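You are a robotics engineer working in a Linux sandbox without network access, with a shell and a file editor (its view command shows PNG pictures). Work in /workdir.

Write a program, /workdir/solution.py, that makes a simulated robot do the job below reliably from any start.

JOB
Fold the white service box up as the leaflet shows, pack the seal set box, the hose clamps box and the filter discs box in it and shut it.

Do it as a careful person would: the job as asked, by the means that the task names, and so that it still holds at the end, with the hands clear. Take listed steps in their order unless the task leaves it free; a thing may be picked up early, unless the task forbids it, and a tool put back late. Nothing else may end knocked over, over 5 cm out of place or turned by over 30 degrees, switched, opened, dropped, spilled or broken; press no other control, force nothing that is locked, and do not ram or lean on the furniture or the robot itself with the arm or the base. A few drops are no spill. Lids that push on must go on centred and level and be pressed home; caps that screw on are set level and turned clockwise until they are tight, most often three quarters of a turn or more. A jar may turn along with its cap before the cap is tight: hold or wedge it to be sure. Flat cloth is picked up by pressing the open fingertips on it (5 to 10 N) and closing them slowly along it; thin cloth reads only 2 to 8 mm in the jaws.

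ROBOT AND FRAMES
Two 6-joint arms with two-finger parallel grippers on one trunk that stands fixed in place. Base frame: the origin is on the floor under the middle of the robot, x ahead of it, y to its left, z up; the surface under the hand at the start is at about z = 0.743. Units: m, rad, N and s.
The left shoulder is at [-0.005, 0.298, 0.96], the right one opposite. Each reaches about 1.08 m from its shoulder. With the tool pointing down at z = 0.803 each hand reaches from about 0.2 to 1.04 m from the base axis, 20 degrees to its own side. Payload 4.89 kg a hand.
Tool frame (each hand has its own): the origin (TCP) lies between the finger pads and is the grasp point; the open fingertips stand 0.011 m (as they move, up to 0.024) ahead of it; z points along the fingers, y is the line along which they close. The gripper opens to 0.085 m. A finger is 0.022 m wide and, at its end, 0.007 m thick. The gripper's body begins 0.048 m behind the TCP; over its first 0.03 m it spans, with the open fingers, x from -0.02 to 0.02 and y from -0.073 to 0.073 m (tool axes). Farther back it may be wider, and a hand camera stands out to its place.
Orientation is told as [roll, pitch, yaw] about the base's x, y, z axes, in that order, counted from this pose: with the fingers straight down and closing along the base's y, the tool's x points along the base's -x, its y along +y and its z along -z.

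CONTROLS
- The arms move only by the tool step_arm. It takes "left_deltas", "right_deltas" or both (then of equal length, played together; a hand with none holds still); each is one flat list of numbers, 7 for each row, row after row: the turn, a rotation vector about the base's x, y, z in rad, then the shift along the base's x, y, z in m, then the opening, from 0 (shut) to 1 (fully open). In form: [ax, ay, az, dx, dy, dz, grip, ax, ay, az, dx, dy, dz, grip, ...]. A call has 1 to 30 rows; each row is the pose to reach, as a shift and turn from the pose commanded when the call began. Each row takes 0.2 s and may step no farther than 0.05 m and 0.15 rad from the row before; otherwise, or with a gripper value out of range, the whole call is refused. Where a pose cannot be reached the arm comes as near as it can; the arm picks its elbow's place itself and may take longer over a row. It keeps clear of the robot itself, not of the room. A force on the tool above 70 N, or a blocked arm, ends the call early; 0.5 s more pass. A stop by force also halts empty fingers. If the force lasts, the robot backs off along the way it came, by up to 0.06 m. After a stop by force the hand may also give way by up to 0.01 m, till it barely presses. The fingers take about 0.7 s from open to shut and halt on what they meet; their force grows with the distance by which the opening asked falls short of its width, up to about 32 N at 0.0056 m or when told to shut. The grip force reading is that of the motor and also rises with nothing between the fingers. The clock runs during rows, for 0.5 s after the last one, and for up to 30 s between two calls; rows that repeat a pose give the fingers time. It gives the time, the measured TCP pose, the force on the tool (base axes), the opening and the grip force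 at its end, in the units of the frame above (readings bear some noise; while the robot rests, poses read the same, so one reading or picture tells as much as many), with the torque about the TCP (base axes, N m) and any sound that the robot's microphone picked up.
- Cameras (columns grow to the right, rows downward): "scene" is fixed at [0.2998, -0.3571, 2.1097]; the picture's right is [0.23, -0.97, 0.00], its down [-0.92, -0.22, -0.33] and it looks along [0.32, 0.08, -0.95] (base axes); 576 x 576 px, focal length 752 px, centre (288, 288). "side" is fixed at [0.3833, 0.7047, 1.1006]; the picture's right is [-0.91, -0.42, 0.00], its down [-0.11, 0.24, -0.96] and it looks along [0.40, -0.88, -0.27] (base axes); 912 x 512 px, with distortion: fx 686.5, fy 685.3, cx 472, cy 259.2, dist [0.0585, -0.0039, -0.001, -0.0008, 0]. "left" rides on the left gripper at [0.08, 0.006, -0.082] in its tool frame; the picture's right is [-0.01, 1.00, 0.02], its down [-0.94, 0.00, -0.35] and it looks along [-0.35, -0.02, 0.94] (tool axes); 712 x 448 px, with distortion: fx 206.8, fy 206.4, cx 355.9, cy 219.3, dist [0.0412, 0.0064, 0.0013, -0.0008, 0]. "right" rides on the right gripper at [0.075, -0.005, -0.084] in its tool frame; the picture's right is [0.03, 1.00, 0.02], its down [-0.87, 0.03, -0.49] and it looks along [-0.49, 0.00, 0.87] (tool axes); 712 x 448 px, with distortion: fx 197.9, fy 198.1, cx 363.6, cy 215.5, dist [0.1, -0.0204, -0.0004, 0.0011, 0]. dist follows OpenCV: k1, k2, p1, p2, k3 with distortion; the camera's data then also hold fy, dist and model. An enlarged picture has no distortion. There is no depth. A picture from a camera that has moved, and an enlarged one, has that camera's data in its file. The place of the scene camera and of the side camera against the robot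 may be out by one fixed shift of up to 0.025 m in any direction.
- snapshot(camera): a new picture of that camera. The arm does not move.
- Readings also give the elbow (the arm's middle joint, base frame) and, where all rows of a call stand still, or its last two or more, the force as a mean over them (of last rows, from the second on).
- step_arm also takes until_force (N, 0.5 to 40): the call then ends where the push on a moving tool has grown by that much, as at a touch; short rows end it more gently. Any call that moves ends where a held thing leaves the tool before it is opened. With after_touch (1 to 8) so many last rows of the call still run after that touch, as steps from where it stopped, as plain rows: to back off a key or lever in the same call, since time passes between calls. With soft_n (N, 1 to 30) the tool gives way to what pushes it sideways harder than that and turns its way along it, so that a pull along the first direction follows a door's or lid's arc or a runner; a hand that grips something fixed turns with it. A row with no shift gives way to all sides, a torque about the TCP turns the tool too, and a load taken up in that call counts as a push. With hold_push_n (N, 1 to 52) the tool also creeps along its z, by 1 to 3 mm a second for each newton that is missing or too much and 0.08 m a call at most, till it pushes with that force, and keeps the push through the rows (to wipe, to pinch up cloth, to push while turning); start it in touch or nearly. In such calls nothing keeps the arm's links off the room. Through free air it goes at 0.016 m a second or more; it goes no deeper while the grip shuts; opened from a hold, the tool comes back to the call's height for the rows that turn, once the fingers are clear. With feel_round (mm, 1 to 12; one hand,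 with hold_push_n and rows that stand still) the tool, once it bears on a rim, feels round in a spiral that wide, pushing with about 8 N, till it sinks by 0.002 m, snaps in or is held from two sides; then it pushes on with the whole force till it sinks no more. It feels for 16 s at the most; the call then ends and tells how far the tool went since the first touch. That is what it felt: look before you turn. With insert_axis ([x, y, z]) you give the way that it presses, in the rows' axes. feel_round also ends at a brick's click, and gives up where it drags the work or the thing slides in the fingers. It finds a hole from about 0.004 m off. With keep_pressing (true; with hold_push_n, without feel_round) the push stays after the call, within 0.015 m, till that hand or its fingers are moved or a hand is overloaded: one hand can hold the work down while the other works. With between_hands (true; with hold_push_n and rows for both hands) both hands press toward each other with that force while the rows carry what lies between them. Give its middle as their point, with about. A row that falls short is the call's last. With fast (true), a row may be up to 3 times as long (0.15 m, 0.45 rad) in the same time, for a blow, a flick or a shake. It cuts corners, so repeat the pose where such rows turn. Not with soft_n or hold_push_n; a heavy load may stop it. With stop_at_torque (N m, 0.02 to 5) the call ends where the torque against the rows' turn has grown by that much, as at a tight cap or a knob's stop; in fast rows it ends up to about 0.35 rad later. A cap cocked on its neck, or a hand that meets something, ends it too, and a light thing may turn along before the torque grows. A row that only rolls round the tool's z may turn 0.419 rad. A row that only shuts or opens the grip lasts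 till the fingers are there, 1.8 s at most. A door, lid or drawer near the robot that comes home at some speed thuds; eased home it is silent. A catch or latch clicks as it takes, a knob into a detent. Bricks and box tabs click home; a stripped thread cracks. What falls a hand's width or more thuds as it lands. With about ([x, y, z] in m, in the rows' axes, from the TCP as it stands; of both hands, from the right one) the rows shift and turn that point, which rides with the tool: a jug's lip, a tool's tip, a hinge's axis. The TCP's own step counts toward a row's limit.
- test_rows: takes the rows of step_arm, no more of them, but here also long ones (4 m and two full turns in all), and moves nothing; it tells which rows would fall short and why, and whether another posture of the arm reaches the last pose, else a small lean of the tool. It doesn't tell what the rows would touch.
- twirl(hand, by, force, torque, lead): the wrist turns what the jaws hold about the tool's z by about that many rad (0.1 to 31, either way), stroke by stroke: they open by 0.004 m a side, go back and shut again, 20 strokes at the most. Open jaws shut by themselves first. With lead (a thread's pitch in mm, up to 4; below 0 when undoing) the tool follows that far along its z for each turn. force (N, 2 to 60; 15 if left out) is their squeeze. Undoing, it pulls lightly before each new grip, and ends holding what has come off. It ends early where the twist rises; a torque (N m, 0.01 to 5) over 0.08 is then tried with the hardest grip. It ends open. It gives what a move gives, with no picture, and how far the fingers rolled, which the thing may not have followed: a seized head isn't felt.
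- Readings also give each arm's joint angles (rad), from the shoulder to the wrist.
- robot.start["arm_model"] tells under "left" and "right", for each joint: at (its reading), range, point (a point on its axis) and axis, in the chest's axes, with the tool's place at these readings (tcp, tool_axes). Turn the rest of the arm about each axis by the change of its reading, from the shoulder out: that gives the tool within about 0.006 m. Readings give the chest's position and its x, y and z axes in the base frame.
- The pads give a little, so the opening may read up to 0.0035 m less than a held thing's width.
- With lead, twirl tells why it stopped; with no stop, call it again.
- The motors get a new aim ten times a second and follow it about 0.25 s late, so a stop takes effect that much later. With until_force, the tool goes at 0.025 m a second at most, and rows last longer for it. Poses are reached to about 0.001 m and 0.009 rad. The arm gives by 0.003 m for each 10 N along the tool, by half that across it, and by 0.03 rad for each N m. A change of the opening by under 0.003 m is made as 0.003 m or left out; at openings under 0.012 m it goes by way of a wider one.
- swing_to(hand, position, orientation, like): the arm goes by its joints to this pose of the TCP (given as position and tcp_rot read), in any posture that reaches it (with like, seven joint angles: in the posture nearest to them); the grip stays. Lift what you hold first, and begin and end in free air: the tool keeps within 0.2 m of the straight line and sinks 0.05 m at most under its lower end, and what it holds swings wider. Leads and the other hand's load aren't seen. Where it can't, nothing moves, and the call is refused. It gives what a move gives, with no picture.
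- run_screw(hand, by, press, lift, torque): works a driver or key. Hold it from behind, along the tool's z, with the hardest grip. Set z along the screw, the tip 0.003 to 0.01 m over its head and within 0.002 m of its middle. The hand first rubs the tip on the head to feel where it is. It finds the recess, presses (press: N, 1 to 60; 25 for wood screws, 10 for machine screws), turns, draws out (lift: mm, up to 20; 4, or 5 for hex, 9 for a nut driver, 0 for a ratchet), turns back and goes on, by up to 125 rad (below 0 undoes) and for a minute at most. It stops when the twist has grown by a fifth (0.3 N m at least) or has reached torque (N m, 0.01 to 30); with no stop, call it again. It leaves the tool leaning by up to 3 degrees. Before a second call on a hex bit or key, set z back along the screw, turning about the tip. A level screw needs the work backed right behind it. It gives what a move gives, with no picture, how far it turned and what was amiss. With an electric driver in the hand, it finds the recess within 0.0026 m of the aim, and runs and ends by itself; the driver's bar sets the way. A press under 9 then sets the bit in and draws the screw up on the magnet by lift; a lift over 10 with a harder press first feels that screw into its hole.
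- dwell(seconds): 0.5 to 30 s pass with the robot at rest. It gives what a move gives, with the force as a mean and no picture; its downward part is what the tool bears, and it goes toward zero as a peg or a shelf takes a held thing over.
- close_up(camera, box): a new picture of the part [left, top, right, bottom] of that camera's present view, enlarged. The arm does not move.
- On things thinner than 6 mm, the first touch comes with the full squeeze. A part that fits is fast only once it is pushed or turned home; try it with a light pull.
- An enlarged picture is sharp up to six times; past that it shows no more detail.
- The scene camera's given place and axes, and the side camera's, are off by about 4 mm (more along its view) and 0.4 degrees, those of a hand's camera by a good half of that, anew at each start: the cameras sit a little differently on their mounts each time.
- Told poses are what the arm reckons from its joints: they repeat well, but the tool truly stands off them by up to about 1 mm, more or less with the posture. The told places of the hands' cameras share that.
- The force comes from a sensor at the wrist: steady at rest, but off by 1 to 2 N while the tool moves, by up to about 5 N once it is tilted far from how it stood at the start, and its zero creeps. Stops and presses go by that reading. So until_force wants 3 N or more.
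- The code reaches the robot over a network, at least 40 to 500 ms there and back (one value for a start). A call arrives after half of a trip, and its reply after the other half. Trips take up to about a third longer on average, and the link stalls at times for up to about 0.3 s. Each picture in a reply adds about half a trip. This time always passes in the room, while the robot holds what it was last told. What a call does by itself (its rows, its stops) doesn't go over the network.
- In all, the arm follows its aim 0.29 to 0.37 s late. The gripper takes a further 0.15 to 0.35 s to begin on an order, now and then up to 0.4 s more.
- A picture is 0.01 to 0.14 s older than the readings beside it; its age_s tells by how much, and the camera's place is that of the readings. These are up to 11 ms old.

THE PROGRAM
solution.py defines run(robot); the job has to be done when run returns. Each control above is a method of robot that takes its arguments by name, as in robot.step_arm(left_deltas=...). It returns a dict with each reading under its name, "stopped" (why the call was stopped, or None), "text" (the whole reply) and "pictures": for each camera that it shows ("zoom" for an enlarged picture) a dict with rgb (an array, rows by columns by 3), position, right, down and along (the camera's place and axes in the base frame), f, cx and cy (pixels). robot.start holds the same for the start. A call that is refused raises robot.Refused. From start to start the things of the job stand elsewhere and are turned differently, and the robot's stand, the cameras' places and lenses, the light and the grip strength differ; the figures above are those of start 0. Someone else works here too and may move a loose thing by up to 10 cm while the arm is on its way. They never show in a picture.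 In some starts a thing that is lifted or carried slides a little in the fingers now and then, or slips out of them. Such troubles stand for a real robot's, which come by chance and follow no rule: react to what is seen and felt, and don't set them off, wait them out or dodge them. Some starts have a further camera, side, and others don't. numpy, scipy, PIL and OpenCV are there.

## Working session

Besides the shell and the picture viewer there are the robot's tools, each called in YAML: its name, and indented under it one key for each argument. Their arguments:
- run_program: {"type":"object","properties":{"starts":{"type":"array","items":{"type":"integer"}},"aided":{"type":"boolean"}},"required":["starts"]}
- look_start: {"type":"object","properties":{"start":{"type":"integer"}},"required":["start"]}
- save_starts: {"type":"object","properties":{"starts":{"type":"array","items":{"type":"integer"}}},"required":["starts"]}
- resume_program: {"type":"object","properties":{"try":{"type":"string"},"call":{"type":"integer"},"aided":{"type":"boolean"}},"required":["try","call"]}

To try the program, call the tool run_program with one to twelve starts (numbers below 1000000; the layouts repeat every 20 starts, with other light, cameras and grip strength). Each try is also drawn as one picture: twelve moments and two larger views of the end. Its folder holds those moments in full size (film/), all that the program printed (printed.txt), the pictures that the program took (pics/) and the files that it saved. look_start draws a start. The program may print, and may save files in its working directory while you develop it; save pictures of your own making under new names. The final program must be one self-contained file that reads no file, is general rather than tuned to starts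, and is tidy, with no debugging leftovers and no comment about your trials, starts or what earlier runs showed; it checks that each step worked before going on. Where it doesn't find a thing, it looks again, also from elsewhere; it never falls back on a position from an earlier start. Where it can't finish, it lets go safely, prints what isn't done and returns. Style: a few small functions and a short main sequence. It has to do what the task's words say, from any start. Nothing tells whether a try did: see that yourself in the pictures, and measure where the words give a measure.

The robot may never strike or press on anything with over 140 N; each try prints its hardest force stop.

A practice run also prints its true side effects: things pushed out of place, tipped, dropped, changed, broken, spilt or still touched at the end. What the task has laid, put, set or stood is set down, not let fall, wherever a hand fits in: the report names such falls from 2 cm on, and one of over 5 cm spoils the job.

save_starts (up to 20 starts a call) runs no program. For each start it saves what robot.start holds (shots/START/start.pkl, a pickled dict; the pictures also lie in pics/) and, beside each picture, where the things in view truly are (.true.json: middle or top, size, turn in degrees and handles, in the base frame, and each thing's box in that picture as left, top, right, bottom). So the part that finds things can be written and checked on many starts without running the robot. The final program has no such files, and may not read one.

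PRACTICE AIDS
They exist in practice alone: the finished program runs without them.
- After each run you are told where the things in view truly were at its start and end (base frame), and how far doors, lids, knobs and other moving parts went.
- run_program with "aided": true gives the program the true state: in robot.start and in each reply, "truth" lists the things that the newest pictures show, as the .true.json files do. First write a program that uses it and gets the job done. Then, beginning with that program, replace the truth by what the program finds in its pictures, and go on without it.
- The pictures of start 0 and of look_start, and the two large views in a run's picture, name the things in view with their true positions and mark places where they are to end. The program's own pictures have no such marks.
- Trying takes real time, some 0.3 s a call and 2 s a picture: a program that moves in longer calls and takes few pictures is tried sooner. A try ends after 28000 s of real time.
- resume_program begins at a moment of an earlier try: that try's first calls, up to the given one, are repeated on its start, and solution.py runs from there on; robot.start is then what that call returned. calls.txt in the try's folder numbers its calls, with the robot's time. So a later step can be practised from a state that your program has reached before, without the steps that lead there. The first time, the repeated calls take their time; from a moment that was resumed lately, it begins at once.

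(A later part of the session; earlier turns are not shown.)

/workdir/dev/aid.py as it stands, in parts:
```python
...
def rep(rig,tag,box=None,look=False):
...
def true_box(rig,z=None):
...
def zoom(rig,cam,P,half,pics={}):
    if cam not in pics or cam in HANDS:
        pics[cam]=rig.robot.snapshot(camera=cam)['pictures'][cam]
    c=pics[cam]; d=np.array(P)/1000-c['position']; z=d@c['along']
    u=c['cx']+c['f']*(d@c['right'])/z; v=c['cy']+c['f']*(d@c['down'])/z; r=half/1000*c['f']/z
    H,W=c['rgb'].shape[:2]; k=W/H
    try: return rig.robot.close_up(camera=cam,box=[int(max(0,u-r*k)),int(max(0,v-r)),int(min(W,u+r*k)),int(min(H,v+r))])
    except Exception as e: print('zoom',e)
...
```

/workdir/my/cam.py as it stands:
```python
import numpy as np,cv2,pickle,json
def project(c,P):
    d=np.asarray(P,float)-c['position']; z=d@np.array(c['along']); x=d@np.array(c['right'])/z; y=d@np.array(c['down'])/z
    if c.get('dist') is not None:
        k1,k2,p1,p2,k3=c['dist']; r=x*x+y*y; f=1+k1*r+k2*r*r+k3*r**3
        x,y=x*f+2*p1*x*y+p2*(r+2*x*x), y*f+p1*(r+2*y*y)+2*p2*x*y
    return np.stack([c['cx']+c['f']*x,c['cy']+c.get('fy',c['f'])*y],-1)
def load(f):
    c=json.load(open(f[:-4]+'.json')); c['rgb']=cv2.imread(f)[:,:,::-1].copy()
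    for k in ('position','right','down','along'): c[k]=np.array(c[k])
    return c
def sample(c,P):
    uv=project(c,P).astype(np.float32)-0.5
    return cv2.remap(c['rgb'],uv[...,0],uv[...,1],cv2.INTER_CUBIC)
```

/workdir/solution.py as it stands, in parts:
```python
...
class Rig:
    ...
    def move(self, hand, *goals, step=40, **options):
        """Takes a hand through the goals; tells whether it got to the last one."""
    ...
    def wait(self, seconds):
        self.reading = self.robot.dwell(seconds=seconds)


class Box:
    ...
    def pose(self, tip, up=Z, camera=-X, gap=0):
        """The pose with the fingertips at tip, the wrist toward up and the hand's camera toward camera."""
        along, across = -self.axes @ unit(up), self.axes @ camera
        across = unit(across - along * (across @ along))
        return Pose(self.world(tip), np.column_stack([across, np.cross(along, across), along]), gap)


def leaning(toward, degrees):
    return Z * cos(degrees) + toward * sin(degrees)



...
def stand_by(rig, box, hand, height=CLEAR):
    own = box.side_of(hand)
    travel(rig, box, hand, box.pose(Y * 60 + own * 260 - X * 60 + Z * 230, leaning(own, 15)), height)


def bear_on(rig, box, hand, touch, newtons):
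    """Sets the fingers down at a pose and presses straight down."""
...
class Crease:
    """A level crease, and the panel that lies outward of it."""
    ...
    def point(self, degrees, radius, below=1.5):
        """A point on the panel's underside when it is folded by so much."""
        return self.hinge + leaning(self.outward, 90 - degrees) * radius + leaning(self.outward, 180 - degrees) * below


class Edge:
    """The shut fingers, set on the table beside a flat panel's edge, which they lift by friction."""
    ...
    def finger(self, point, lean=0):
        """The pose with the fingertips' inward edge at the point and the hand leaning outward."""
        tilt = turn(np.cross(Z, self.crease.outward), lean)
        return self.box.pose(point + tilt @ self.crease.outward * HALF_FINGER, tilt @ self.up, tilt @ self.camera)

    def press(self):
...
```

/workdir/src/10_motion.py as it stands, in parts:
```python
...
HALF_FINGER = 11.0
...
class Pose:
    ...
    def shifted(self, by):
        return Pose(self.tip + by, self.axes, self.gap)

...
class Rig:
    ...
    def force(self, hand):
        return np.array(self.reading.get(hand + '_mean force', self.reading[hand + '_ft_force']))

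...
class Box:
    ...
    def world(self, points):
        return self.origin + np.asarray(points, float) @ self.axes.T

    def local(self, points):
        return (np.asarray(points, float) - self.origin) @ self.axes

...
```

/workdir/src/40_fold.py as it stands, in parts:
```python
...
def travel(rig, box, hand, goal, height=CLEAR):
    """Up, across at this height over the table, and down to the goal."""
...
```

```bash
cd /workdir && cat src/40_fold.py dev/aid.py dev/t.py b.sh p.sh last.sh
```

```text
CLEAR = 130


def travel(rig, box, hand, goal, height=CLEAR):
    """Up, across at this height over the table, and down to the goal."""
    now, level = rig.told[hand], box.origin[2] + height
    start, end = [pose.shifted(Z * max(0, level - pose.tip[2])) for pose in (now, goal)]
    way = [start, end, goal]
    if start.axes[:, 0] @ end.axes[:, 0] < -0.3:
        middle = box.local((start.tip + end.tip) / 2)
        way.insert(1, box.pose(middle, Z, box.side_of(hand) - X, goal.gap))
    arrived = rig.move(hand, *way)
    if arrived and np.linalg.norm(rig.measured(hand).tcp - goal.tcp) > 2.5:
        print('resync',rig.measured(hand).tcp - goal.tcp)
        rig.told[hand] = rig.measured(hand).jaws(goal.gap)
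        arrived = rig.move(hand, goal)
    return arrived


def stand_by(rig, box, hand, height=CLEAR):
    own = box.side_of(hand)
    travel(rig, box, hand, box.pose(Y * 60 + own * 260 - X * 60 + Z * 230, leaning(own, 15)), height)


def bear_on(rig, box, hand, touch, newtons):
    """Sets the fingers down at a pose and presses straight down."""
    travel(rig, box, hand, touch.shifted(Z * 10))
    free = rig.force(hand)
    rig.move(hand, touch.shifted(-Z * newtons / 5), step=3)
    for _ in range(4):
        spare = rig.force(hand) - free - Z * newtons
        if np.abs(spare).max() < 4:
            return
        rig.move(hand, rig.told[hand].shifted(spare / [5, 5, 3]), step=2)


def hold(rig, box, hand, x, y, lean=35, newtons=32, z=3, camera=1):
    """Pins the card to the table with the shut fingers."""
    own = box.side_of(hand)
    tip = np.array([x, y, z]) - leaning(own, lean + 90) * HALF_FINGER
    bear_on(rig, box, hand, box.pose(tip, leaning(own, lean), own * camera), newtons)


def on_rim(box, lean, depth=0):
    """The pose with the shut fingertips on the front wall's outer edge."""
    return box.pose([0, -78, 68.2 - depth], leaning(-Y, lean), -Y)


class Crease:
    """A level crease, and the panel that lies outward of it."""

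    def __init__(self, hinge, outward, length):
        self.hinge, self.outward, self.length = np.array(hinge, float), outward, length

    def point(self, degrees, radius, below=1.5):
        """A point on the panel's underside when it is folded by so much."""
        return self.hinge + leaning(self.outward, 90 - degrees) * radius + leaning(self.outward, 180 - degrees) * below


class Edge:
    """The shut fingers, set on the table beside a flat panel's edge, which they lift by friction."""

    def __init__(self, rig, box, hand, crease, up=Z, camera=-X):
        self.rig, self.box, self.hand, self.crease, self.up, self.camera = rig, box, hand, crease, up, camera
        self.bite = 1.5
        travel(rig, box, hand, self.finger(crease.point(0, crease.length + 6, -8)))
        self.free = rig.force(hand)
        for depth in (3.5, 5.5):
            rig.move(hand, self.finger(crease.point(0, crease.length + 6, depth)), step=3)
            if self.felt()[2] > 3:
                break
        self.depth = depth - max(0, self.felt()[2] - 3) / 3

    def felt(self):
        return (self.rig.force(self.hand) - self.free) @ self.box.axes

    def finger(self, point, lean=0):
        """The pose with the fingertips' inward edge at the point and the hand leaning outward."""
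        tilt = turn(np.cross(Z, self.crease.outward), lean)
        return self.box.pose(point + tilt @ self.crease.outward * HALF_FINGER, tilt @ self.up, tilt @ self.camera)

    def press(self):
        crease = self.crease
        against = lambda: self.finger(crease.point(0, crease.length - self.bite, self.depth))
        self.rig.move(self.hand, self.finger(crease.point(0, crease.length + 6, self.depth)), against(), step=4)
        for _ in range(4):
            missing = 8.5 - self.felt() @ crease.outward
            print('   push',round(1.5-self.depth,1),round(self.bite,1),self.felt())
            if missing < 1.5:
                return
            self.bite += min(2.5, missing / 3)
            self.rig.move(self.hand, against())

    def arc(self, crease, degrees):
        bite = np.interp(degrees, [0, 30, 80], [self.bite, self.bite + 2, 13])
        return self.finger(crease.point(degrees, crease.length - bite, np.interp(degrees, [30, 80], [self.depth, 1.5])))

    def loosen(self, crease, degrees):
        """A first short lift, after which the edge stays off the table; then presses against it anew."""
        self.press()
        self.rig.move(self.hand, *[self.arc(crease, a) for a in np.linspace(2, degrees, 14)]); rep(self.rig,'first',self.box)
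        self.rig.move(self.hand, self.finger(crease.point(degrees, crease.length + 8)))
        self.press(); rep(self.rig,'again',self.box)


def fold_over(rig, box, hand, crease, angle, up=Z, camera=-X, seconds=5):
    edge = Edge(rig, box, hand, crease, up, camera)
    edge.loosen(crease, 24)
    rig.move(hand, *[edge.arc(crease, a) for a in np.linspace(4, angle, 30)]); rep(rig,'end',box)
    rig.wait(seconds)
    rig.move(hand, *[edge.arc(crease, a) for a in np.linspace(angle, 70, 10)]); rep(rig,'rest',box)


def fold_ear(rig, box, hand, side, end, angle=143, begin=-35):
    hinge = np.array([side * 91.5, end * 73.5, 13])

    def at(degrees, off=1.5):
        behind = lambda a: X * side * cos(a) + Y * end * sin(a)
        facing = behind(np.clip(degrees, 10, 140))
        tip = hinge + behind(degrees + 90) * 46 + behind(degrees) * off + leaning(facing, 105) * HALF_FINGER
        return box.pose(tip, leaning(facing, 15), facing)

    travel(rig, box, hand, at(begin, 8))
    rig.move(hand, *[at(a) for a in np.linspace(begin, angle, 28)]); rep(rig,angle,box)
    rig.wait(4)
    rig.move(hand, *[at(a) for a in np.linspace(angle, 65, 10)]); rep(rig,'rest',box)


def square_up(rig, box, hand, side):
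    """Nudges a side wall upright."""
    own = box.side_of(hand)
    at = lambda x: box.pose(X * side * (x + HALF_FINGER) + own * 20 + Z * 45, leaning(own, 20))
    travel(rig, box, hand, at(118))
    rig.move(hand, at(91.5), at(91.5), at(91.5), at(105), step=8)


FRONT = Crease([0, -76.5, 1.5], -Y, 133.5)
WALL_TOP = Crease([0, -76.5, 66.7], -Y, 68.3)
INNER = Crease([0, -69.7, 66.7], -Y, 61.5)


def raise_front(rig, box, hand):
    edge = Edge(rig, box, hand, FRONT, Z, -Y)
    edge.press()
    for a0 in range(0,36,6):
        rig.move(hand, *[edge.arc(FRONT,a) for a in np.linspace(a0+1,a0+6,6)]); rep(rig,a0+6,box)
    rig.move(hand, edge.finger(FRONT.point(30,145))); edge.press(); rep(rig,'again',box)
    way = []
    for a in np.linspace(2, 91, 40):
        radius = np.interp(a, [0, 15, 45, 75], [133.5 - edge.bite, 131.5 - edge.bite, 128 - edge.bite, 88])
        way.append(edge.finger(FRONT.point(a, radius), np.interp(a, [5, 65, 90], [0, 30, 15])))
    for i in range(0,40,8):
        rig.move(hand, *way[i:i+8]); rep(rig,i,box)
    rig.move(hand, *[edge.finger(WALL_TOP.point(a, 23), np.interp(a, [90, 160, 190], [15, 0, -10]))
                     for a in np.linspace(95, 188, 14)]); rep(rig,'top',box)
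    rig.wait(4)
    rig.move(hand, edge.finger([0, -75, 100]), edge.finger([0, -160, 100], 10), step=8); rep(rig,'rest',box)


def straddle(box, outer, inner):
    """The pose with one fingertip at each of these points, across the front wall."""
    across = inner - outer
    return box.pose((outer + inner) / 2, np.cross(X, across), -X, np.linalg.norm(across))


def roll_over(rig, box, hand):
    level, outer = INNER.point(180, 56), np.array([0, -78.5, 14])
    way = []
    for back in np.linspace(80, 0, 24):
        tip = FRONT.hinge + turn(X, back) @ (INNER.point(180, 56 + back / 6) - FRONT.hinge)
        way.append(straddle(box, tip - turn(X, -back / 5) @ (level - outer), tip))
    travel(rig, box, hand, way[0], 150); rep(rig,'near',box,[hand])
    rig.move(hand, *way, step=8); rep(rig,'level',box)
    rig.move(hand, *[straddle(box, outer, INNER.point(a, 56)) for a in np.linspace(183, 250, 23)]); rep(rig,250,box)
    rig.move(hand, straddle(box, outer + Z, outer + Z + Y * 10), step=1.5); rep(rig,270,box); print(rig.reading[hand+'_width'],rig.told[hand].gap)
    rig.move(hand, *[rig.told[hand].opened(0)]*5); rep(rig,'shut',box); print(rig.reading[hand+'_width'])


BACK = Crease([0, 76.5, 1.5], Y, 209)
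LID = Crease([0, 76.5, 66.5], Y, 142.5)
FLAP = Crease([0, 284, 1.5], Y, 57)


def behind(box, point, lean):
    """The pose with the shut fingers' forward edge at a point of the lid's outside."""
    return box.pose(point + leaning(Y, 90 + lean) * HALF_FINGER, leaning(Y, lean), Y)


def raise_back(rig, box, hand):
    def on_flap(degrees, radius, gap):
        up = leaning(Y, 30 - 0.85 * degrees)
        return box.pose(BACK.point(degrees, 208.5, 0) + up * radius, up).jaws(gap)

    travel(rig, box, hand, on_flap(0, 75, 44))
    rig.move(hand, on_flap(0, 26, 44), on_flap(0, 26, 0), on_flap(0, 26, 0), step=10); rep(rig,'pinch',box,[hand]); print(rig.reading[hand+'_width'])
    rig.move(hand, *[on_flap(a, 26, 0) for a in np.linspace(1, 70, 24)]); rep(rig,'70',box,['side'])
    rig.wait(4)
    rig.move(hand, *[on_flap(a, 26, 0) for a in np.linspace(70, 30, 10)], on_flap(30, 26, 44), on_flap(30, 80, 44), step=10); rep(rig,'rest',box)


def push_up(rig, box, hand):
    way = [behind(box, BACK.point(a, np.interp(a, [10, 40, 55, 80], [190, 190, 145, 100])), 45) for a in np.linspace(14, 91, 26)]
    travel(rig, box, hand, behind(box, BACK.point(12, 240), 45), 230); rep(rig,'near',box)
    rig.move(hand, *way); rep(rig,'up',box,['side'])
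    return way


def on_hinge(box, slope, radius=8, depth=0):
    """The pose with the shut fingertips flat on the lid when it stands open by this slope."""
    return box.pose(LID.point(180 - slope, radius) - Z * depth, leaning(Y, min(slope, 45)), Y)


def on_flap(box, slope, fold, radius=42, off=1.5):
    """The pose with the shut fingers' edge on the flap's outside."""
    flap = Crease(LID.point(180 - slope, LID.length, 0), -Y, FLAP.length)
    point = flap.point(slope - fold, radius, -off)
    return box.pose(point + leaning(-Y, 115) * HALF_FINGER, leaning(-Y, 25), -Y)


def shut(rig, box):
    L, F = box.lid_hand, box.front_hand
    bear_on(rig, box, F, on_rim(box, 10), 20); rep(rig,'rim',box)
    push_up(rig, box, L)
    rig.move(F, *[on_rim(box, a, d) for a, d in zip(np.linspace(10, 42, 10), np.linspace(6, 3, 10))]); rep(rig,'roll',box)
    rig.move(L, *[behind(box, LID.point(a, 38), 45) for a in np.linspace(92, 135, 12)]); rep(rig,135,box)
    rig.move(L, *[on_hinge(box, s, r) for s, r in zip(np.linspace(45, 30, 10), np.linspace(27, 12, 10))], on_hinge(box, 30, 6, 3),step=2); rep(rig,'30',box)
    rig.move(L, on_hinge(box, 30, 6, 8), step=2); rep(rig,'pressed',box,['side']); zoom(rig,'side',box.world([0,0,80]),110)
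    rig.move(F, rig.told[F].shifted(box.axes @ [0, -12, 8]), rig.told[F].shifted(box.axes @ [0, -55, 12]),
             on_flap(box, 30, 30, 85), on_flap(box, 30, 30), step=15); rep(rig,'F off',box)
    rig.move(F, *[on_flap(box, 30, f, np.interp(f,[55,110],[48,40])) for f in np.linspace(34, 110, 19)]); rep(rig,'tuck',box); zoom(rig,'side',box.world([0,0,80]),110)
    slopes = np.linspace(29, 12, 18)
    rig.move_both({L: [on_hinge(box, s, 6, 8) for s in slopes],
                   F: [on_flap(box, s, np.interp(s, [12, 20], [100, 110]), np.interp(s, [12, 22], [17, 40])) for s in slopes]}); rep(rig,'in',box); zoom(rig,'side',box.world([0,0,80]),110)
    top = lambda z: box.pose([0, -50, z], leaning(-Y, 15), -Y)
    rig.move(F, rig.told[F].shifted(box.axes @ [0, -15, 5]), rig.told[F].shifted(box.axes @ [0, -15, 50]), top(135), top(100), step=12); rep(rig,'over',box)
    rig.move(F, top(64), step=3); rep(rig,'down',box)
    rig.move(L, rig.told[L].shifted(Z * 60), step=8); rep(rig,'L off',box)
    rig.wait(6)
    rig.move(F, top(135), step=4); rep(rig,'F off',box,True)
    rig.wait(10); rep(rig,'later',box); zoom(rig,'side',box.world([0,0,60]),110)

# ---- practice aids
np.set_printoptions(precision=1, suppress=True, linewidth=170)
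LAST={}; TRUTH={}; FRESH={}
class Spy:
    def __init__(s,robot): s._r=robot; s.start=robot.start; s.Refused=robot.Refused; s._note(robot.start); s.n=0
    def _note(s,r):
        tr=r.get('truth')
        if tr:
            FRESH.clear()
            for t in tr: FRESH[t['name'].replace('white service box','B')]=t
            TRUTH.update(FRESH)
    def __getattr__(s,k):
        f=getattr(s._r,k)
        def g(**kw):
            r=f(**kw); s._note(r); s.n+=1
            for l in r['text'].split('\n'):
                if k in('step_arm','dwell') and not l.startswith(('clock','left_','right_','chest','hardest press','stops so far')) and 'joints allow' not in l and 'changed by as much' not in l: print('   !',s.n,l[:170])
            if 'leant' in r['text'] and r.get('stopped'): raise RuntimeError('leant')
            return r
        return g
SH={'left side':'sL','right side':'sR','left front ear':'efL','right front ear':'efR','left back ear':'ebL','right back ear':'ebR','front wall':'fw','wall top':'wt','inner wall':'iw','back wall':'bw','lid':'lid','left lid wing':'wL','right lid wing':'wR','lid flap':'flap'}
def rep(rig,tag,box=None,look=False):
    if look:
        seen={}
        for c in (('scene','left','right') if look is True else look):
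            rig.robot.snapshot(camera=c); seen.update(FRESH)
        FRESH.update(seen)
    M=np.eye(3) if box is None else box.axes
    b=FRESH.get('B'); now={v:round(FRESH['B '+k]['now']) for k,v in SH.items() if 'B '+k in FRESH}
    if b: now['B']=(b['centre'],b['yaw'],b['tilt'])
    print('[%d] %s t=%.0f'%(rig.robot.n,tag,rig.reading['clock']),'FL',rig.force('left')@M,'FR',rig.force('right')@M,' '.join('%s=%s'%(v,n) for v,n in now.items() if LAST.get(v,0)!=n)); LAST.update(now)
PIV={'B':(0,0),'B left side':(-91.5,0),'B right side':(91.5,0),'B front wall':(0,-76.5),'B back wall':(0,76.5)}
def true_box(rig,z=None):
    rig.robot.snapshot(camera='scene'); T=dict(FRESH)
    piv=dict(PIV)
    flat=lambda n: n in T and abs(T[n]['now'])<3
    if flat('B back wall'):
        piv['B lid']=(0,141.5)
        if flat('B lid'): piv.update({'B lid flap':(0,284),'B left lid wing':(-87.5,212.7),'B right lid wing':(87.5,212.7)})
    if flat('B front wall'): piv['B wall top']=(0,-141.7)
    ks=[k for k in piv if k in T]
    a=np.array([piv[k] for k in ks],float); b=np.array([T[k].get('pivot',T[k]['centre']) for k in ks])*1000
    za=(a-a.mean(0))@[1,1j]; zb=(b-b.mean(0))[:,:2]@[1,1j]; h=np.degrees(np.angle(np.sum(zb*za.conj())))
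    o=b.mean(0)-turn(Z,h)@[*a.mean(0),1.5]
    if z is not None: o[2]=z
    return Box(o,h)
def zoom(rig,cam,P,half,pics={}):
    if cam not in pics or cam in HANDS:
        pics[cam]=rig.robot.snapshot(camera=cam)['pictures'][cam]
    c=pics[cam]; d=np.array(P)/1000-c['position']; z=d@c['along']
    u=c['cx']+c['f']*(d@c['right'])/z; v=c['cy']+c['f']*(d@c['down'])/z; r=half/1000*c['f']/z
    H,W=c['rgb'].shape[:2]; k=W/H
    try: return rig.robot.close_up(camera=cam,box=[int(max(0,u-r*k)),int(max(0,v-r)),int(min(W,u+r*k)),int(min(H,v+r))])
    except Exception as e: print('zoom',e)
def fk(rig,hand):
    m=rig.robot.start['arm_model'][hand]; q=rig.reading[hand+'_joint angles']; R=np.eye(3); t=np.zeros(3); out=[]
    for p,a,q0,q1 in zip(m['point'],m['axis'],m['at'],q):
        p=np.array(p); out.append(R@p+t); r=Rotation.from_rotvec(np.array(a)*(q1-q0)).as_matrix(); t=t+R@(p-r@p); R=R@r
    return 1000*(np.array(out+[R@m['tcp']+t])+[0,0,.96])
def run(robot):
    try: trial(Rig(Spy(robot)))
    except Exception:
        import traceback; print(traceback.format_exc()[-900:])
    print(' '*2600)
def trial(rig):
    room=Box([0,0,743],0)
    rig.move('left',room.pose([540,330,400]))
    rig.move('right',rig.told['right'].shifted([0,60,60]),room.pose([600,-130,400]))
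    for c in ('left','right','scene'): rig.robot.snapshot(camera=c)
#!/bin/bash
cd /workdir; cat "$@" > solution.py
#!/bin/bash
cd /workdir; d=$(./last.sh $1); echo $d $(tail -1 $d/calls.txt); grep -v '^ *$' $d/printed.txt
rm -f my/a.png; ls $d/pics/*zoom.png >/dev/null 2>&1 && python3 my/mont.py my/a.png 3 520 $(ls $d/pics/*zoom.png | tail -6)
#!/bin/bash
ls -d /workdir/runs/* | sort -V | tail -${1:-1} | head -1
```

View /workdir/start0/pics/000_scene.png

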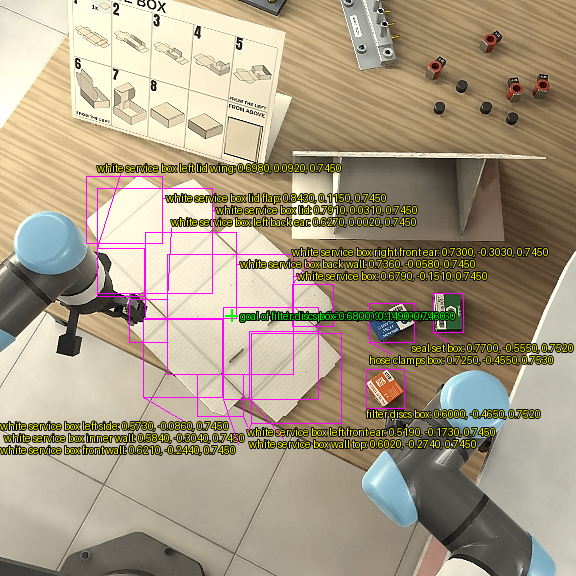

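```bash
cd /workdir && cat my/off.py my/t1.py my/t2.py my/tr.py my/mont.py; ls runs | tail -20; ls shots/6 shots/6/pics; python3 -c "
import json
for t in json.load(open('shots/6/pics/000_scene.true.json')): print(t)
" | cut -c1-330
```

```text
import sys,pickle,glob,json,time,types; sys.path.insert(0,'/workdir/my')
for f in sorted(glob.glob('/workdir/src/[0-9]*.py')): exec(compile(open(f).read(),f,'exec'))
from tr import truth
import cam
np.set_printoptions(precision=1,suppress=True,linewidth=170)
def start(i):
    s=pickle.load(open(f'/workdir/shots/{i}/start.pkl','rb')); rig=Rig(types.SimpleNamespace(start=s))
    return rig,{c:View(rig,c,p) for c,p in s['pictures'].items()}
def tbox(i):
    b=truth(i)['B']; return Box(np.array(b['centre'])*1000-[0,0,1.5],b['yaw'])
def draw(view,box,k=2):
    im=cv2.resize(view.picture['rgb'][:,:,::-1],None,fx=k,fy=k,interpolation=cv2.INTER_CUBIC)
    p,a=edges_in_sight(view,box,box.folds); ok=np.isfinite(view.paleness(p)); u,v=view.pixels(p)
    for x,y,o in zip(u,v,ok): cv2.circle(im,(int((x+.5)*k),int((y+.5)*k)),1,(0,0,255) if o else (255,200,0),-1)
    return im
def tile(ims,cols,w,out='/workdir/my/a.png'):
    ims=[cv2.resize(m,(w,int(m.shape[0]*w/m.shape[1])),interpolation=cv2.INTER_AREA) for m in ims]; h=max(m.shape[0] for m in ims)
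    ims=[np.pad(m,((0,h-m.shape[0]),(0,0),(0,0))) for m in ims]; ims+=[ims[0]*0]*(-len(ims)%cols)
    cv2.imwrite(out,np.vstack([np.hstack(ims[r:r+cols]) for r in range(0,len(ims),cols)]))
PIV={'B':(0,0),'B left side':(-91.5,0),'B right side':(91.5,0),'B front wall':(0,-76.5),'B back wall':(0,76.5),'B lid':(0,141.5),'B lid flap':(0,284),'B left lid wing':(-87.5,212.7),'B right lid wing':(87.5,212.7),'B wall top':(0,-141.7)}
def tbox(i):
    T=truth(i); ks=[k for k in PIV if k in T]
    a=np.array([PIV[k] for k in ks],float); b=np.array([T[k].get('pivot',T[k]['centre']) for k in ks])*1000
    za=(a-a.mean(0))@[1,1j]; zb=(b-b.mean(0))[:,:2]@[1,1j]; h=np.degrees(np.angle(np.sum(zb*za.conj())))
    o=b.mean(0)-turn(Z,h)@[*a.mean(0),1.5]; o[2]=(o[2]+np.mean(T['B']['foot_top_z'])*1000-1.5)/2
    return Box(o,h)
from off import *
ims=[]
for i in range(20):
    rig,V=start(i); T=tbox(i); out=[]
    for c in ('scene','left','right'):
        rig,V=start(i); b,s=likeliest_blank(V[c],743); t=time.time()
        q=align(rig,b,[V['left'],V['right']],(24,16,10,6,3,3),15,1)
        out.append('%s %.2f %s %5.2f'%(c[0],q,(b.origin-T.origin),(b.heading-T.heading+180)%360-180))
        if c=='left' and i in (3,9): ims+=[draw(V[h],b) for h in HANDS]
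    print(i,' | '.join(out),'%.1fs'%(time.time()-t))
tile(ims,2,800)
from off import *
import warnings; warnings.simplefilter('ignore')
ims=[]; R={}
def soft(d,k): return d/(np.abs(d)+k)
for i in range(20):
    rig,V=start(i); b=tbox(i); views=[V['left'],V['right']]
    q=align(rig,b,views,(10,6,3,3),0,1)
    b2=Box(b.origin,b.heading); align(rig,b2,[V['scene']],(30,20,10,6)); V['scene'].position-=b2.origin-b.origin; views.append(V['scene'])
    xs,ys=np.arange(-700,700,4.),np.arange(-1000,1000,4.)
    G=level_grid(Box(b.origin,0),xs,ys); loc=b.local(G.reshape(-1,3)); on=np.any([p.covers(loc) for p in PANELS.values()],0).reshape(G.shape[:2]); on=ndimage.binary_dilation(on,iterations=3)
    S=[]
    for v in views:
        w=np.clip(woodenness(v,b,G),-0.5,1.5); w[on]=np.nan
        g=np.stack(np.gradient(ndimage.gaussian_filter(w,1,radius=2)),-1); S.append(g/(np.linalg.norm(g,axis=-1,keepdims=True)+0.05))
    S=np.nan_to_num(np.nanmean(S,0)); best=(-1,)
    for h in np.arange(-50,50,.5):
        f=Box([0,0,0],h); ds=np.arange(-340,0,3.); P=level_grid(f,ds,np.arange(-600,600,8.))
        sc=(S[np.rint(P[...,0]/4+175).astype(int).clip(0,349),np.rint(P[...,1]/4+250).astype(int)]@f.axes[:2,0]).mean(1)
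        best=max(best,(sc.max(),h,ds[sc.argmax()]))
    _,h,d=best; f=Box([0,0,0],h); ls=np.arange(150,950,3.); P=level_grid(f,d+np.arange(10,350,8.),ls)
    sc=-(S[np.rint(P[...,0]/4+175).astype(int).clip(0,349),np.rint(P[...,1]/4+250).astype(int).clip(0,499)]@f.axes[:2,1]).mean(0); l=ls[sc.argmax()]
    T=Box(b.origin+f.world([d,l,0]),h); R[i]=(T.origin,h)
    P=level_grid(T,np.arange(600,-60,-3.),np.arange(60,-1400,-3.))
    im=np.nanmean([np.exp(v.colours(P))-12 for v in views[2:]],0); alt=np.nanmean([np.exp(v.colours(P))-12 for v in views[1:2]],0); im[:,380:]=np.nan; im=np.where(np.isnan(im),alt,im)
    im=np.ascontiguousarray(np.nan_to_num(im).clip(0,255).astype(np.uint8)[:,:,::-1])
    for yy in (0,1200): cv2.line(im,(20+yy//3,205),(20+yy//3,220),(0,255,255))
    for xx in (0,300,400): cv2.line(im,(0,200-xx//3),(15,200-xx//3),(0,255,255)); im[200-xx//3,::8]=(0,0,255)
    cv2.putText(im,str(i),(440,18),0,0.6,(0,255,255),2); ims.append(im)
    tr=truth(i)
    print(i,'q%.2f'%q,'near %.2f left %.2f'%(best[0],sc.max()),'h',h,'corner',T.origin[:2].round(),'box',T.local(b.origin)[:2].round(),round(b.heading-h),[T.local(np.array(tr[n]['centre'])*1000)[:2].round().astype(int).tolist() for n in tr if n.endswith(' box')])
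pickle.dump(R,open('tables.pkl','wb'))
tile(ims,3,487)
import json,glob,numpy as np,pickle
def truth(i):
    T={}
    for f in glob.glob(f'/workdir/shots/{i}/pics/*.true.json'):
        for t in json.load(open(f))['things']:
            T[t['name'].replace('white service box','B')]=t
    return T
if __name__=='__main__':
    names=set()
    for i in range(20):
        T=truth(i); names|=set(T)
        s=pickle.load(open(f'/workdir/shots/{i}/start.pkl','rb'))
        b=T['B']
        print(i,b['centre'],b['size'],b['yaw'],T.get('B inside',{}).get('size'),[ (T[n]['centre'][:2],[int(1000*x) for x in T[n]['size']]) for n in ('seal set box','hose clamps box','filter discs box') if n in T])
    print(names)
    for i in (0,4,15):
        T=truth(i); b=T['B']; y=np.radians(b['yaw']); R=np.array([[np.cos(y),-np.sin(y),0],[np.sin(y),np.cos(y),0],[0,0,1]])
        L=lambda p:np.round((np.array(p)-b['centre'])@R*1000).astype(int).tolist()
        for n,t in sorted(T.items()):
            if 'pivot' in t: print(n,'c',L(t['centre']),'p',L(t['pivot']),'ax',np.round(np.array(t['axis'])@R,1),[L(h) for h in t.get('handles',[])],t['shut_open'],t['now'])
import sys,cv2,numpy as np
# mont.py out cols width files...
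out,cols,w=sys.argv[1],int(sys.argv[2]),int(sys.argv[3]); fs=sys.argv[4:]
ims=[cv2.imread(f) for f in fs]
ims=[cv2.resize(i,(w,int(i.shape[0]*w/i.shape[1])),interpolation=cv2.INTER_AREA) for i in ims]
for i,f in zip(ims,fs): cv2.putText(i,f.split('/')[-1][:-4],(4,16),0,0.55,(0,0,255),2)
rows=[]
for k in range(0,len(ims),cols):
    r=ims[k:k+cols]; h=max(i.shape[0] for i in r); o=np.zeros((h,w*cols,3),np.uint8)
    for j,i in enumerate(r): o[:i.shape[0],j*w:j*w+w]=i
    rows.append(o)
cv2.imwrite(out,np.vstack(rows))
021_start16
022_start16
023_start6
024_start6
025_start6
026_start6
027_start6
028_start6
029_start6
030_start6
031_start6
032_start6
033_start6
034_start6
035_start6
036_start6
037_start6
038_start1
038_start4
038_start7
shots/6:
pics
start.pkl

shots/6/pics:
000_left.json
000_left.png
000_left.true.json
000_right.json
000_right.png
000_right.true.json
000_scene.json
000_scene.png
000_scene.true.json
000_side.json
000_side.png
000_side.true.json
time_s
things
```

```bash
cd /workdir && for r in 032 033 034 035 036; do echo == $r; grep -v '^ *$' runs/${r}_start6/printed.txt | cut -c1-170 | head -9; head -2 runs/${r}_start6/calls.txt | cut -c1-100; wc -l runs/${r}_start6/calls.txt; done; sed -n '108,135p' runs/036_start6/calls.txt | cut -c1-100
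```

```text
== 032
[660.9 -45.5 732.5] 7.316978612624609
[6] hold t=478 FL [-1.2 -0.  -1.1] FR [ 0.1 -0.4 18.1] sL=89 sR=89 efL=90 efR=90 ebL=82 ebR=83 fw=90 wt=90 iw=89 flap=104 B=([0.661, -0.046, 0.734], 7.0, 0)
[9] pinch t=485 FL [-1.2 -2.6  0.8] FR [ 0.3 -0.2 17.9] wL=102 wR=102 flap=101
0.0029
[10] 50 t=490 FL [-2.9  1.5  2.3] FR [ 0.1 -2.9 16.9] ebL=83 bw=26 lid=29 flap=80 B=([0.661, -0.044, 0.738], 7.0, 3)
[12] rest t=500 FL [-1.8 -0.2  0.3] FR [ 0.7  1.2 16.6] ebL=82 lid=10 flap=91 B=([0.661, -0.044, 0.735], 7.0, 1)
[13] near t=506 FL [-1.6  1.3 -1.2] FR [ 0.8  1.2 16.7] 
[15] under t=507 FL [-1.1  0.8 -1.1] FR [ 1.   1.4 16.6] bw=7
[16] 0 t=510 FL [-0.8  2.2 -1.7] FR [ 0.7 -0.6 16.2] bw=15 lid=15 B=([0.661, -0.044, 0.736], 7.0, 2)
1 0.2 s snapshot
2 4.5 s step_arm
204 runs/032_start6/calls.txt
== 033
[660.9 -45.5 732.5] 7.316978612624609
[5] hold t=477 FL [-1.3 -0.1 -0.3] FR [-2.2 -1.  14.8] sL=89 sR=89 efL=90 efR=90 ebL=82 ebR=83 fw=90 wt=90 iw=89 flap=104 B=([0.661, -0.046, 0.734], 7.0, 0)
[7] 158 t=489 FL [-1.8  1.2  1.4] FR [-1.5 -0.8 14.5] ebR=158 wR=102
[9] rest t=499 FL [-0.8  0.5 -0.5] FR [-1.1 -0.8 14.3] ebR=94
[11] 158 t=510 FL [-0.6  1.4 -0.9] FR [-1.  -1.1 14.4] ebL=161 wL=102
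[13] rest t=519 FL [-0.1  0.9  0.4] FR [-0.5 -1.  14.4] ebL=95
[16] pinch t=526 FL [-1.7 -2.6  0.7] FR [-0.5 -0.8 14.3] flap=101 B=([0.662, -0.046, 0.734], 7.0, 0)
0.0029
[17] 50 t=531 FL [-1.5  1.9  1.8] FR [-1.1 -1.7 17.7] ebR=93 lid=13 flap=83 B=([0.662, -0.044, 0.735], 7.0, 1)
1 0.2 s snapshot
2 4.5 s step_arm
211 runs/033_start6/calls.txt
== 034
[666.1 -51.  732.5] 6.371275803812657
[3] hold t=608 FL [-1.4  0.5 -0.9] FR [-2.9 -0.6 14.9] sL=90 sR=90 efL=90 efR=90 ebL=94 fw=90 wt=93 iw=87 wL=102 wR=102 flap=100 B=([0.666, -0.051, 0.734], 6.0, 0)
[7] up t=622 FL [-1.   1.  -1.3] FR [-2.5 -0.8 15.4] ebR=94 bw=73 lid=42
[9] 105 t=625 FL [-1.4  1.3 -1.7] FR [-2.3 -0.8 15.1] bw=77 lid=45
[11] 120 t=628 FL [-0.8  1.4 -1.8] FR [-2.  -0.6 15.1] bw=81 lid=47
[13] 135 t=630 FL [-0.9  1.1 -1.2] FR [-2.  -0.6 15. ] bw=88 lid=48
[15] 150 t=633 FL [-0.3  2.6  0.1] FR [-1.9 -1.5 15.5] bw=90 lid=58 flap=103
[19] 165 t=636 FL [-1.7  1.7  0.2] FR [-1.2 -0.9 15. ] lid=74 flap=108 B=([0.667, -0.051, 0.734], 6.0, 0)
[21] F off t=640 FL [-1.4  1.2  0. ] FR [ 1.4 -0.5 -0.2] flap=103
1 0.2 s snapshot
2 4.5 s step_arm
244 runs/034_start6/calls.txt
== 035
[667.2 -57.4 732.5] 6.482189666675235
[3] press t=649 FL [-1.4  0.8  2.1] FR [ 1.6 -0.4 -0.6] sL=90 sR=90 ebL=94 ebR=93 fw=90 wt=93 iw=87 bw=90 lid=93 wL=102 wR=102 B=([0.667, -0.057, 0.734], 6.0, 0)
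[4] press t=651 FL [-2.   0.8  4.2] FR [ 1.4 -0.5 -0.7] 
[5] press t=652 FL [-2.7  1.1  7.9] FR [ 1.4 -0.2 -0.6] 
[6] press t=653 FL [-3.6  1.4 11.9] FR [ 1.5 -0.3 -0.5] 
[7] press t=654 FL [-4.3  2.  15.9] FR [ 1.4 -0.3 -0.4] ebR=94
[8] press t=655 FL [-5.4  2.4 19.7] FR [ 1.3 -0.  -0.5] 
[9] press t=656 FL [-5.8  2.8 24. ] FR [ 1.4 -0.3 -0.6] 
[10] held t=682 FL [-5.1  2.5 22.8] FR [ 1.4 -0.2 -0.5] lid=94 wL=104 wR=104 B=([0.668, -0.058, 0.734], 6.0, 0)
1 0.2 s snapshot
2 4.5 s step_arm
253 runs/035_start6/calls.txt
== 036
resync [ -2.    0.4 -14.3]
[7] rim t=352 FL [-1.   0.3 -0.3] FR [-1.   0.1 18.8] sL=89 sR=89 efL=90 ebL=82 ebR=83 fw=90 wt=90 iw=89 bw=-1 B=([0.659, -0.043, 0.734], 7.0, 0)
[9] 157 t=364 FL [-1.3  1.1  0.2] FR [-0.2 -0.8 18.4] ebR=158 bw=0
[11] rest t=373 FL [-1.2  0.1 -0.4] FR [ 1.1  0.1 18.1] ebR=93
[13] 157 t=383 FL [-0.5  0.4 -0.2] FR [ 0.8 -0.7 18.5] ebL=159
[15] rest t=393 FL [-0.6  0.9 -0.1] FR [ 1.  -0.6 18.3] ebL=94
[23] hold t=411 FL [-1.   0.2 -0.2] FR [-1.  -0.1 30.6] 
   push -1.9 1.5 [ 9.5 -0.4  2.5]
[27] first t=421 FL [ 9.9 -0.5 -0.3] FR [-1.2 -0.1 30.9] wR=22
1 0.2 s snapshot
2 4.5 s step_arm
208 runs/036_start6/calls.txt
108 323.6 s step_arm
109 324.8 s step_arm
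110 325.9 s step_arm
111 327.1 s step_arm
112 328.2 s step_arm
113 329.3 s step_arm
114 332.9 s step_arm
115 338.7 s dwell
116 343.2 s step_arm
117 344.4 s step_arm
118 347.1 s step_arm
119 349.0 s step_arm
120 350.6 s step_arm
121 351.7 s step_arm
122 352.1 s snapshot
123 357.5 s step_arm
124 364.1 s step_arm
125 368.9 s dwell
126 373.2 s step_arm
127 376.8 s step_arm
128 383.4 s step_arm
129 388.3 s dwell
130 392.7 s step_arm
131 396.2 s step_arm
132 403.2 s step_arm
133 404.5 s step_arm
134 406.6 s step_arm
135 408.4 s step_arm
```

```bash
cd /workdir && cat > dev/t.py <<'E'
def trial(rig):
    box=true_box(rig,732.5); print(box.origin,box.heading)
    L,F=box.lid_hand,box.front_hand
    FLAT=Crease([0,76.5,1.5],Y,264.5)
    stand_by(rig,box,L)
    bear_on(rig,box,F,box.pose([0,0,3],leaning(-Y,10),-X),30); rep(rig,'hold',box,['side'])
    edge=Edge(rig,box,L,FLAT,Z,Y); edge.press()
    for a0 in range(0,30,5):
        rig.move(L,*[edge.finger(FLAT.point(a,264.5-edge.bite-a/20,edge.depth)) for a in np.linspace(a0+0.5,a0+5,8)]); rep(rig,a0+5,box)
    rig.wait(2)
    rig.move(L,edge.finger(FLAT.point(30,290))); rig.wait(2); rep(rig,'rest',box,['side'])
E
cat > d.sh <<'E'
#!/bin/bash
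cd /workdir; cat src/[0-8]*.py dev/aid.py dev/t.py > solution.py
E
chmod +x d.sh; ./d.sh
```

```text
(no output)
```

resume_program:
  try: "036_start6"
  call: 130
  aided: true

```text
start 6: the program ran to its end; ended at 440 s after 22 calls; force stops 0; side effects: kit pack is still touched; picture: runs/039_start6/film.png
truly, at the start (base frame, m): white service box middle [0.66, -0.043, 0.734], turned 7.0 degrees; seal set box middle [0.753, -0.327, 0.741], turned 141.0 degrees; white service box inside top [0.66, -0.042, 0.735], turned 7.0 degrees; hose clamps box middle [0.726, -0.457, 0.741], turned -166.0 degrees; filter discs box middle [0.648, -0.353, 0.742], turned -34.0 degrees; white service box back wall middle [0.646, 0.065, 0.734], turned to -0.0 degrees (shut 90.0, open 0.0); white service box lid middle [0.633, 0.168, 0.734], turned to 0.0 degrees (shut 90.0, open 0.0); white service box left back ear middle [0.524, 0.043, 0.734], turned to 0.0 degrees (shut 90.0, open 0.0); white service box right back ear middle [0.77, 0.074, 0.734], turned to 0.0 degrees (shut 90.0, open 0.0); white service box left lid wing middle [0.522, 0.158, 0.734], turned to 0.0 degrees (shut 90.0, open 0.0); white service box right lid wing middle [0.743, 0.186, 0.734], turned to 0.0 degrees (shut 90.0, open 0.0); white service box left side middle [0.537, -0.059, 0.734], turned to 0.0 degrees (shut 90.0, open 0.0); white service box lid flap middle [0.62, 0.267, 0.734], turned to -0.0 degrees (shut 90.0, open 0.0); white service box right side middle [0.783, -0.028, 0.734], turned to -0.0 degrees (shut 90.0, open 0.0); white service box front wall middle [0.674, -0.152, 0.734], turned to -0.0 degrees (shut 90.0, open 0.0); white service box left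 front ear middle [0.55, -0.161, 0.734], turned to -0.0 degrees (shut 90.0, open 0.0)
truly, at the end (base frame, m): white service box middle [0.659, -0.043, 0.734], turned 7.0 degrees; seal set box middle [0.753, -0.327, 0.741], turned 141.0 degrees; white service box inside top [0.659, -0.041, 0.735], turned 7.0 degrees; hose clamps box middle [0.726, -0.457, 0.741], turned -166.0 degrees; filter discs box middle [0.648, -0.353, 0.742], turned -34.0 degrees; white service box inner wall middle [0.668, -0.112, 0.767], turned to 89.4 degrees (shut 90.0, open 0.0); white service box front wall middle [0.669, -0.119, 0.766], turned to 89.6 degrees (shut 90.0, open 0.0); white service box wall top middle [0.668, -0.116, 0.799], turned to 90.0 degrees (shut 90.0, open 0.0); white service box left side middle [0.568, -0.054, 0.766], turned to 89.3 degrees (shut 90.0, open 0.0); white service box right side middle [0.751, -0.032, 0.766], turned to 89.2 degrees (shut 90.0, open 0.0); white service box left front ear middle [0.606, -0.123, 0.766], turned to 89.6 degrees (shut 90.0, open 0.0); white service box left back ear middle [0.589, 0.02, 0.766], turned to 94.2 degrees (shut 90.0, open 0.0); white service box right back ear middle [0.713, 0.036, 0.766], turned to 93.2 degrees (shut 90.0, open 0.0); white service box back wall middle [0.646, 0.066, 0.734], turned to 0.0 degrees (shut 90.0, open 0.0); white service box lid flap middle [0.622, 0.267, 0.748], turned to 0.3 degrees (shut 90.0, open 0.0); white service box lid middle [0.634, 0.169, 0.739], turned to 4.7 degrees (shut 90.0, open 0.0)
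truly, parts that move: white service box back wall turns from 90 (shut) to 0 (open) degrees: -0 at the start, -0.6 to 12.9 on the way, 0 at the end; white service box lid turns from 90 (shut) to 0 (open) degrees: 0 at the start, 0 to 21 on the way, 4.7 at the end; white service box left back ear turns from 90 (shut) to 0 (open) degrees: 0 at the start, 0 to 159.3 on the way, 94.2 at the end; white service box right back ear turns from 90 (shut) to 0 (open) degrees: 0 at the start, 0 to 157.9 on the way, 93.2 at the end; white service box left lid wing turns from 90 (shut) to 0 (open) degrees: 0 at the start, 0 to 0 on the way, 0 at the end; white service box right lid wing turns from 90 (shut) to 0 (open) degrees: 0 at the start, 0 to 0 on the way, 0 at the end; white service box left side turns from 90 (shut) to 0 (open) degrees: 0 at the start, 0 to 89.3 on the way, 89.3 at the end; white service box lid flap turns from 90 (shut) to 0 (open) degrees: -0 at the start, -0 to 5.8 on the way, 0.3 at the end
```

```bash
cd /workdir && ./p.sh
```

```text
/workdir/runs/039_start6 152 439.6 s snapshot
[658.9 -42.8 732.5] 6.7459751746294065
resync [-1.1  0.1 -8.6]
[8] hold t=408 FL [-0.7 -0.2 -0.2] FR [-3.5 -1.5 27.8] sL=89 sR=89 efL=90 ebL=94 ebR=93 fw=90 wt=90 iw=89 B=([0.659, -0.043, 0.734], 7.0, 0)
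   push -1.9 1.5 [-1.   5.1  3.2]
   push -1.9 2.6 [-1.3  8.1  3.4]
[13] 5 t=420 FL [-1.6  7.1 -0.3] FR [-3.1 -1.7 27.6] bw=1 lid=4
[14] 10 t=422 FL [0.5 7.9 1.3] FR [-3.3 -1.9 27.5] bw=4 lid=8 flap=2
[15] 15 t=425 FL [-0.2  5.7  1. ] FR [-3.1 -2.3 27.9] bw=5 lid=11 flap=4
[16] 20 t=427 FL [-0.8  6.7  1.7] FR [-3.  -2.2 27.4] bw=8 lid=13 flap=5
[17] 25 t=430 FL [0.5 4.8 1.2] FR [-3.  -2.1 27.5] bw=10 lid=17 flap=6
[18] 30 t=432 FL [-0.2  3.7  0.9] FR [-2.9 -2.1 27.5] bw=13 lid=20
[22] rest t=439 FL [-1.4  0.5  0. ] FR [-3.  -2.3 27.7] bw=0 lid=5 flap=0
```

```bash
cd /workdir && cat > dev/t.py <<'E'
def trial(rig):
    box=true_box(rig,732.5); print(box.origin,box.heading)
    L,F=box.lid_hand,box.front_hand
    FLAT=Crease([0,76.5,1.5],Y,264.5)
    stand_by(rig,box,L)
    bear_on(rig,box,F,box.pose([0,0,3],leaning(-Y,10),-X),30); rep(rig,'hold',box,['side'])
    edge=Edge(rig,box,L,FLAT,Z,Y); edge.press()
    R=264.5-edge.bite
    at=lambda a: edge.finger(FLAT.point(a,np.interp(a,[0,8,14,25,50,65,85],[R,R-1,R-4,240,240,195,140]),np.interp(a,[10,25],[edge.depth,1.5])),np.interp(a,[3,16],[0,40]))
    for a0,a1 in zip([0,5,10,15,20,30,50,70],[5,10,15,20,30,50,70,91]):
        rig.move(L,*[at(a) for a in np.linspace(a0,a1,9)[1:]]); rep(rig,a1,box)
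    zoom(rig,'side',box.world([0,76,130]),200)
    rig.move(L,*[at(a) for a in np.linspace(91,22,24)],edge.finger(FLAT.point(20,290),40)); rep(rig,'rest',box,['side'])
    stand_by(rig,box,L,260)
    travel(rig,box,F,box.pose([0,100,200],leaning(-Y,30),Y),200); rep(rig,'F up',box)
    on=lambda a: box.pose(FLAT.point(a,105,-1.5)-leaning(-Y,120)*HALF_FINGER,leaning(-Y,30),Y)
    for a0,a1 in ((60,30),(30,5)):
        rig.move(F,*[on(a) for a in np.linspace(a0,a1,10)]); rep(rig,a1,box)
    free=rig.force(F)
    rig.move(F,on(0).shifted(-Z*9),step=2); rep(rig,'down',box,['side','scene'])
    for k,t in FRESH.items(): print(k,box.local(np.array(t.get('pivot',t.get('centre',[0,0,0])))*1000))
    zoom(rig,'side',box.world([0,76,130]),200)
E
./d.sh
```

```text
(no output)
```

resume_program:
  try: "036_start6"
  call: 130
  aided: true

```text
start 6: the program ran to its end; ended at 468 s after 32 calls; force stops 0; side effects: kit pack lid is still touched; picture: runs/040_start6/film.png
truly, at the start (base frame, m): white service box middle [0.66, -0.043, 0.734], turned 7.0 degrees; seal set box middle [0.753, -0.327, 0.741], turned 141.0 degrees; white service box inside top [0.66, -0.042, 0.735], turned 7.0 degrees; hose clamps box middle [0.726, -0.457, 0.741], turned -166.0 degrees; filter discs box middle [0.648, -0.353, 0.742], turned -34.0 degrees; white service box back wall middle [0.646, 0.065, 0.734], turned to -0.0 degrees (shut 90.0, open 0.0); white service box lid middle [0.633, 0.168, 0.734], turned to 0.0 degrees (shut 90.0, open 0.0); white service box left back ear middle [0.524, 0.043, 0.734], turned to 0.0 degrees (shut 90.0, open 0.0); white service box right back ear middle [0.77, 0.074, 0.734], turned to 0.0 degrees (shut 90.0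, open 0.0); white service box left lid wing middle [0.522, 0.158, 0.734], turned to 0.0 degrees (shut 90.0, open 0.0); white service box right lid wing middle [0.743, 0.186, 0.734], turned to 0.0 degrees (shut 90.0, open 0.0); white service box left side middle [0.537, -0.059, 0.734], turned to 0.0 degrees (shut 90.0, open 0.0); white service box lid flap middle [0.62, 0.267, 0.734], turned to -0.0 degrees (shut 90.0, open 0.0); white service box right side middle [0.783, -0.028, 0.734], turned to -0.0 degrees (shut 90.0, open 0.0); white service box front wall middle [0.674, -0.152, 0.734], turned to -0.0 degrees (shut 90.0, open 0.0); white service box left front ear middle [0.55, -0.161, 0.734], turned to -0.0 degrees (shut 90.0, open 0.0)
truly, at the end (base frame, m): white service box middle [0.66, -0.043, 0.734], turned 7.0 degrees; seal set box middle [0.753, -0.327, 0.741], turned 141.0 degrees; white service box inside top [0.659, -0.041, 0.735], turned 7.0 degrees; hose clamps box middle [0.726, -0.457, 0.741], turned -166.0 degrees; filter discs box middle [0.648, -0.353, 0.742], turned -34.0 degrees; white service box lid middle [0.634, 0.169, 0.734], turned to 0.0 degrees (shut 90.0, open 0.0); white service box back wall middle [0.647, 0.066, 0.734], turned to -0.0 degrees (shut 90.0, open 0.0); white service box left lid wing middle [0.523, 0.159, 0.734], turned to 0.0 degrees (shut 90.0, open 0.0); white service box right lid wing middle [0.745, 0.186, 0.734], turned to 0.0 degrees (shut 90.0, open 0.0); white service box left back ear middle [0.589, 0.02, 0.766], turned to 94.2 degrees (shut 90.0, open 0.0); white service box right back ear middle [0.713, 0.036, 0.766], turned to 93.1 degrees (shut 90.0, open 0.0); white service box lid flap middle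 [0.623, 0.267, 0.738], turned to 9.8 degrees (shut 90.0, open 0.0); white service box left side middle [0.568, -0.054, 0.766], turned to 89.3 degrees (shut 90.0, open 0.0); white service box right side middle [0.751, -0.032, 0.766], turned to 89.2 degrees (shut 90.0, open 0.0); white service box inner wall middle [0.668, -0.112, 0.767], turned to 89.4 degrees (shut 90.0, open 0.0); white service box wall top middle [0.668, -0.116, 0.799], turned to 90.0 degrees (shut 90.0, open 0.0)
truly, parts that move: white service box back wall turns from 90 (shut) to 0 (open) degrees: -0 at the start, -0.2 to 1.6 on the way, -0 at the end; white service box lid turns from 90 (shut) to 0 (open) degrees: 0 at the start, 0 to 15.1 on the way, 0 at the end; white service box left back ear turns from 90 (shut) to 0 (open) degrees: 0 at the start, 0 to 94.2 on the way, 94.2 at the end; white service box right back ear turns from 90 (shut) to 0 (open) degrees: 0 at the start, 0 to 93.2 on the way, 93.1 at the end; white service box left lid wing turns from 90 (shut) to 0 (open) degrees: 0 at the start, 0 to 0 on the way, 0 at the end; white service box right lid wing turns from 90 (shut) to 0 (open) degrees: 0 at the start, 0 to 0 on the way, 0 at the end; white service box left side turns from 90 (shut) to 0 (open) degrees: 0 at the start, 0 to 89.3 on the way, 89.3 at the end; white service box lid flap turns from 90 (shut) to 0 (open) degrees: -0 at the start, -0 to 15.7 on the way, 9.8 at the end
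```

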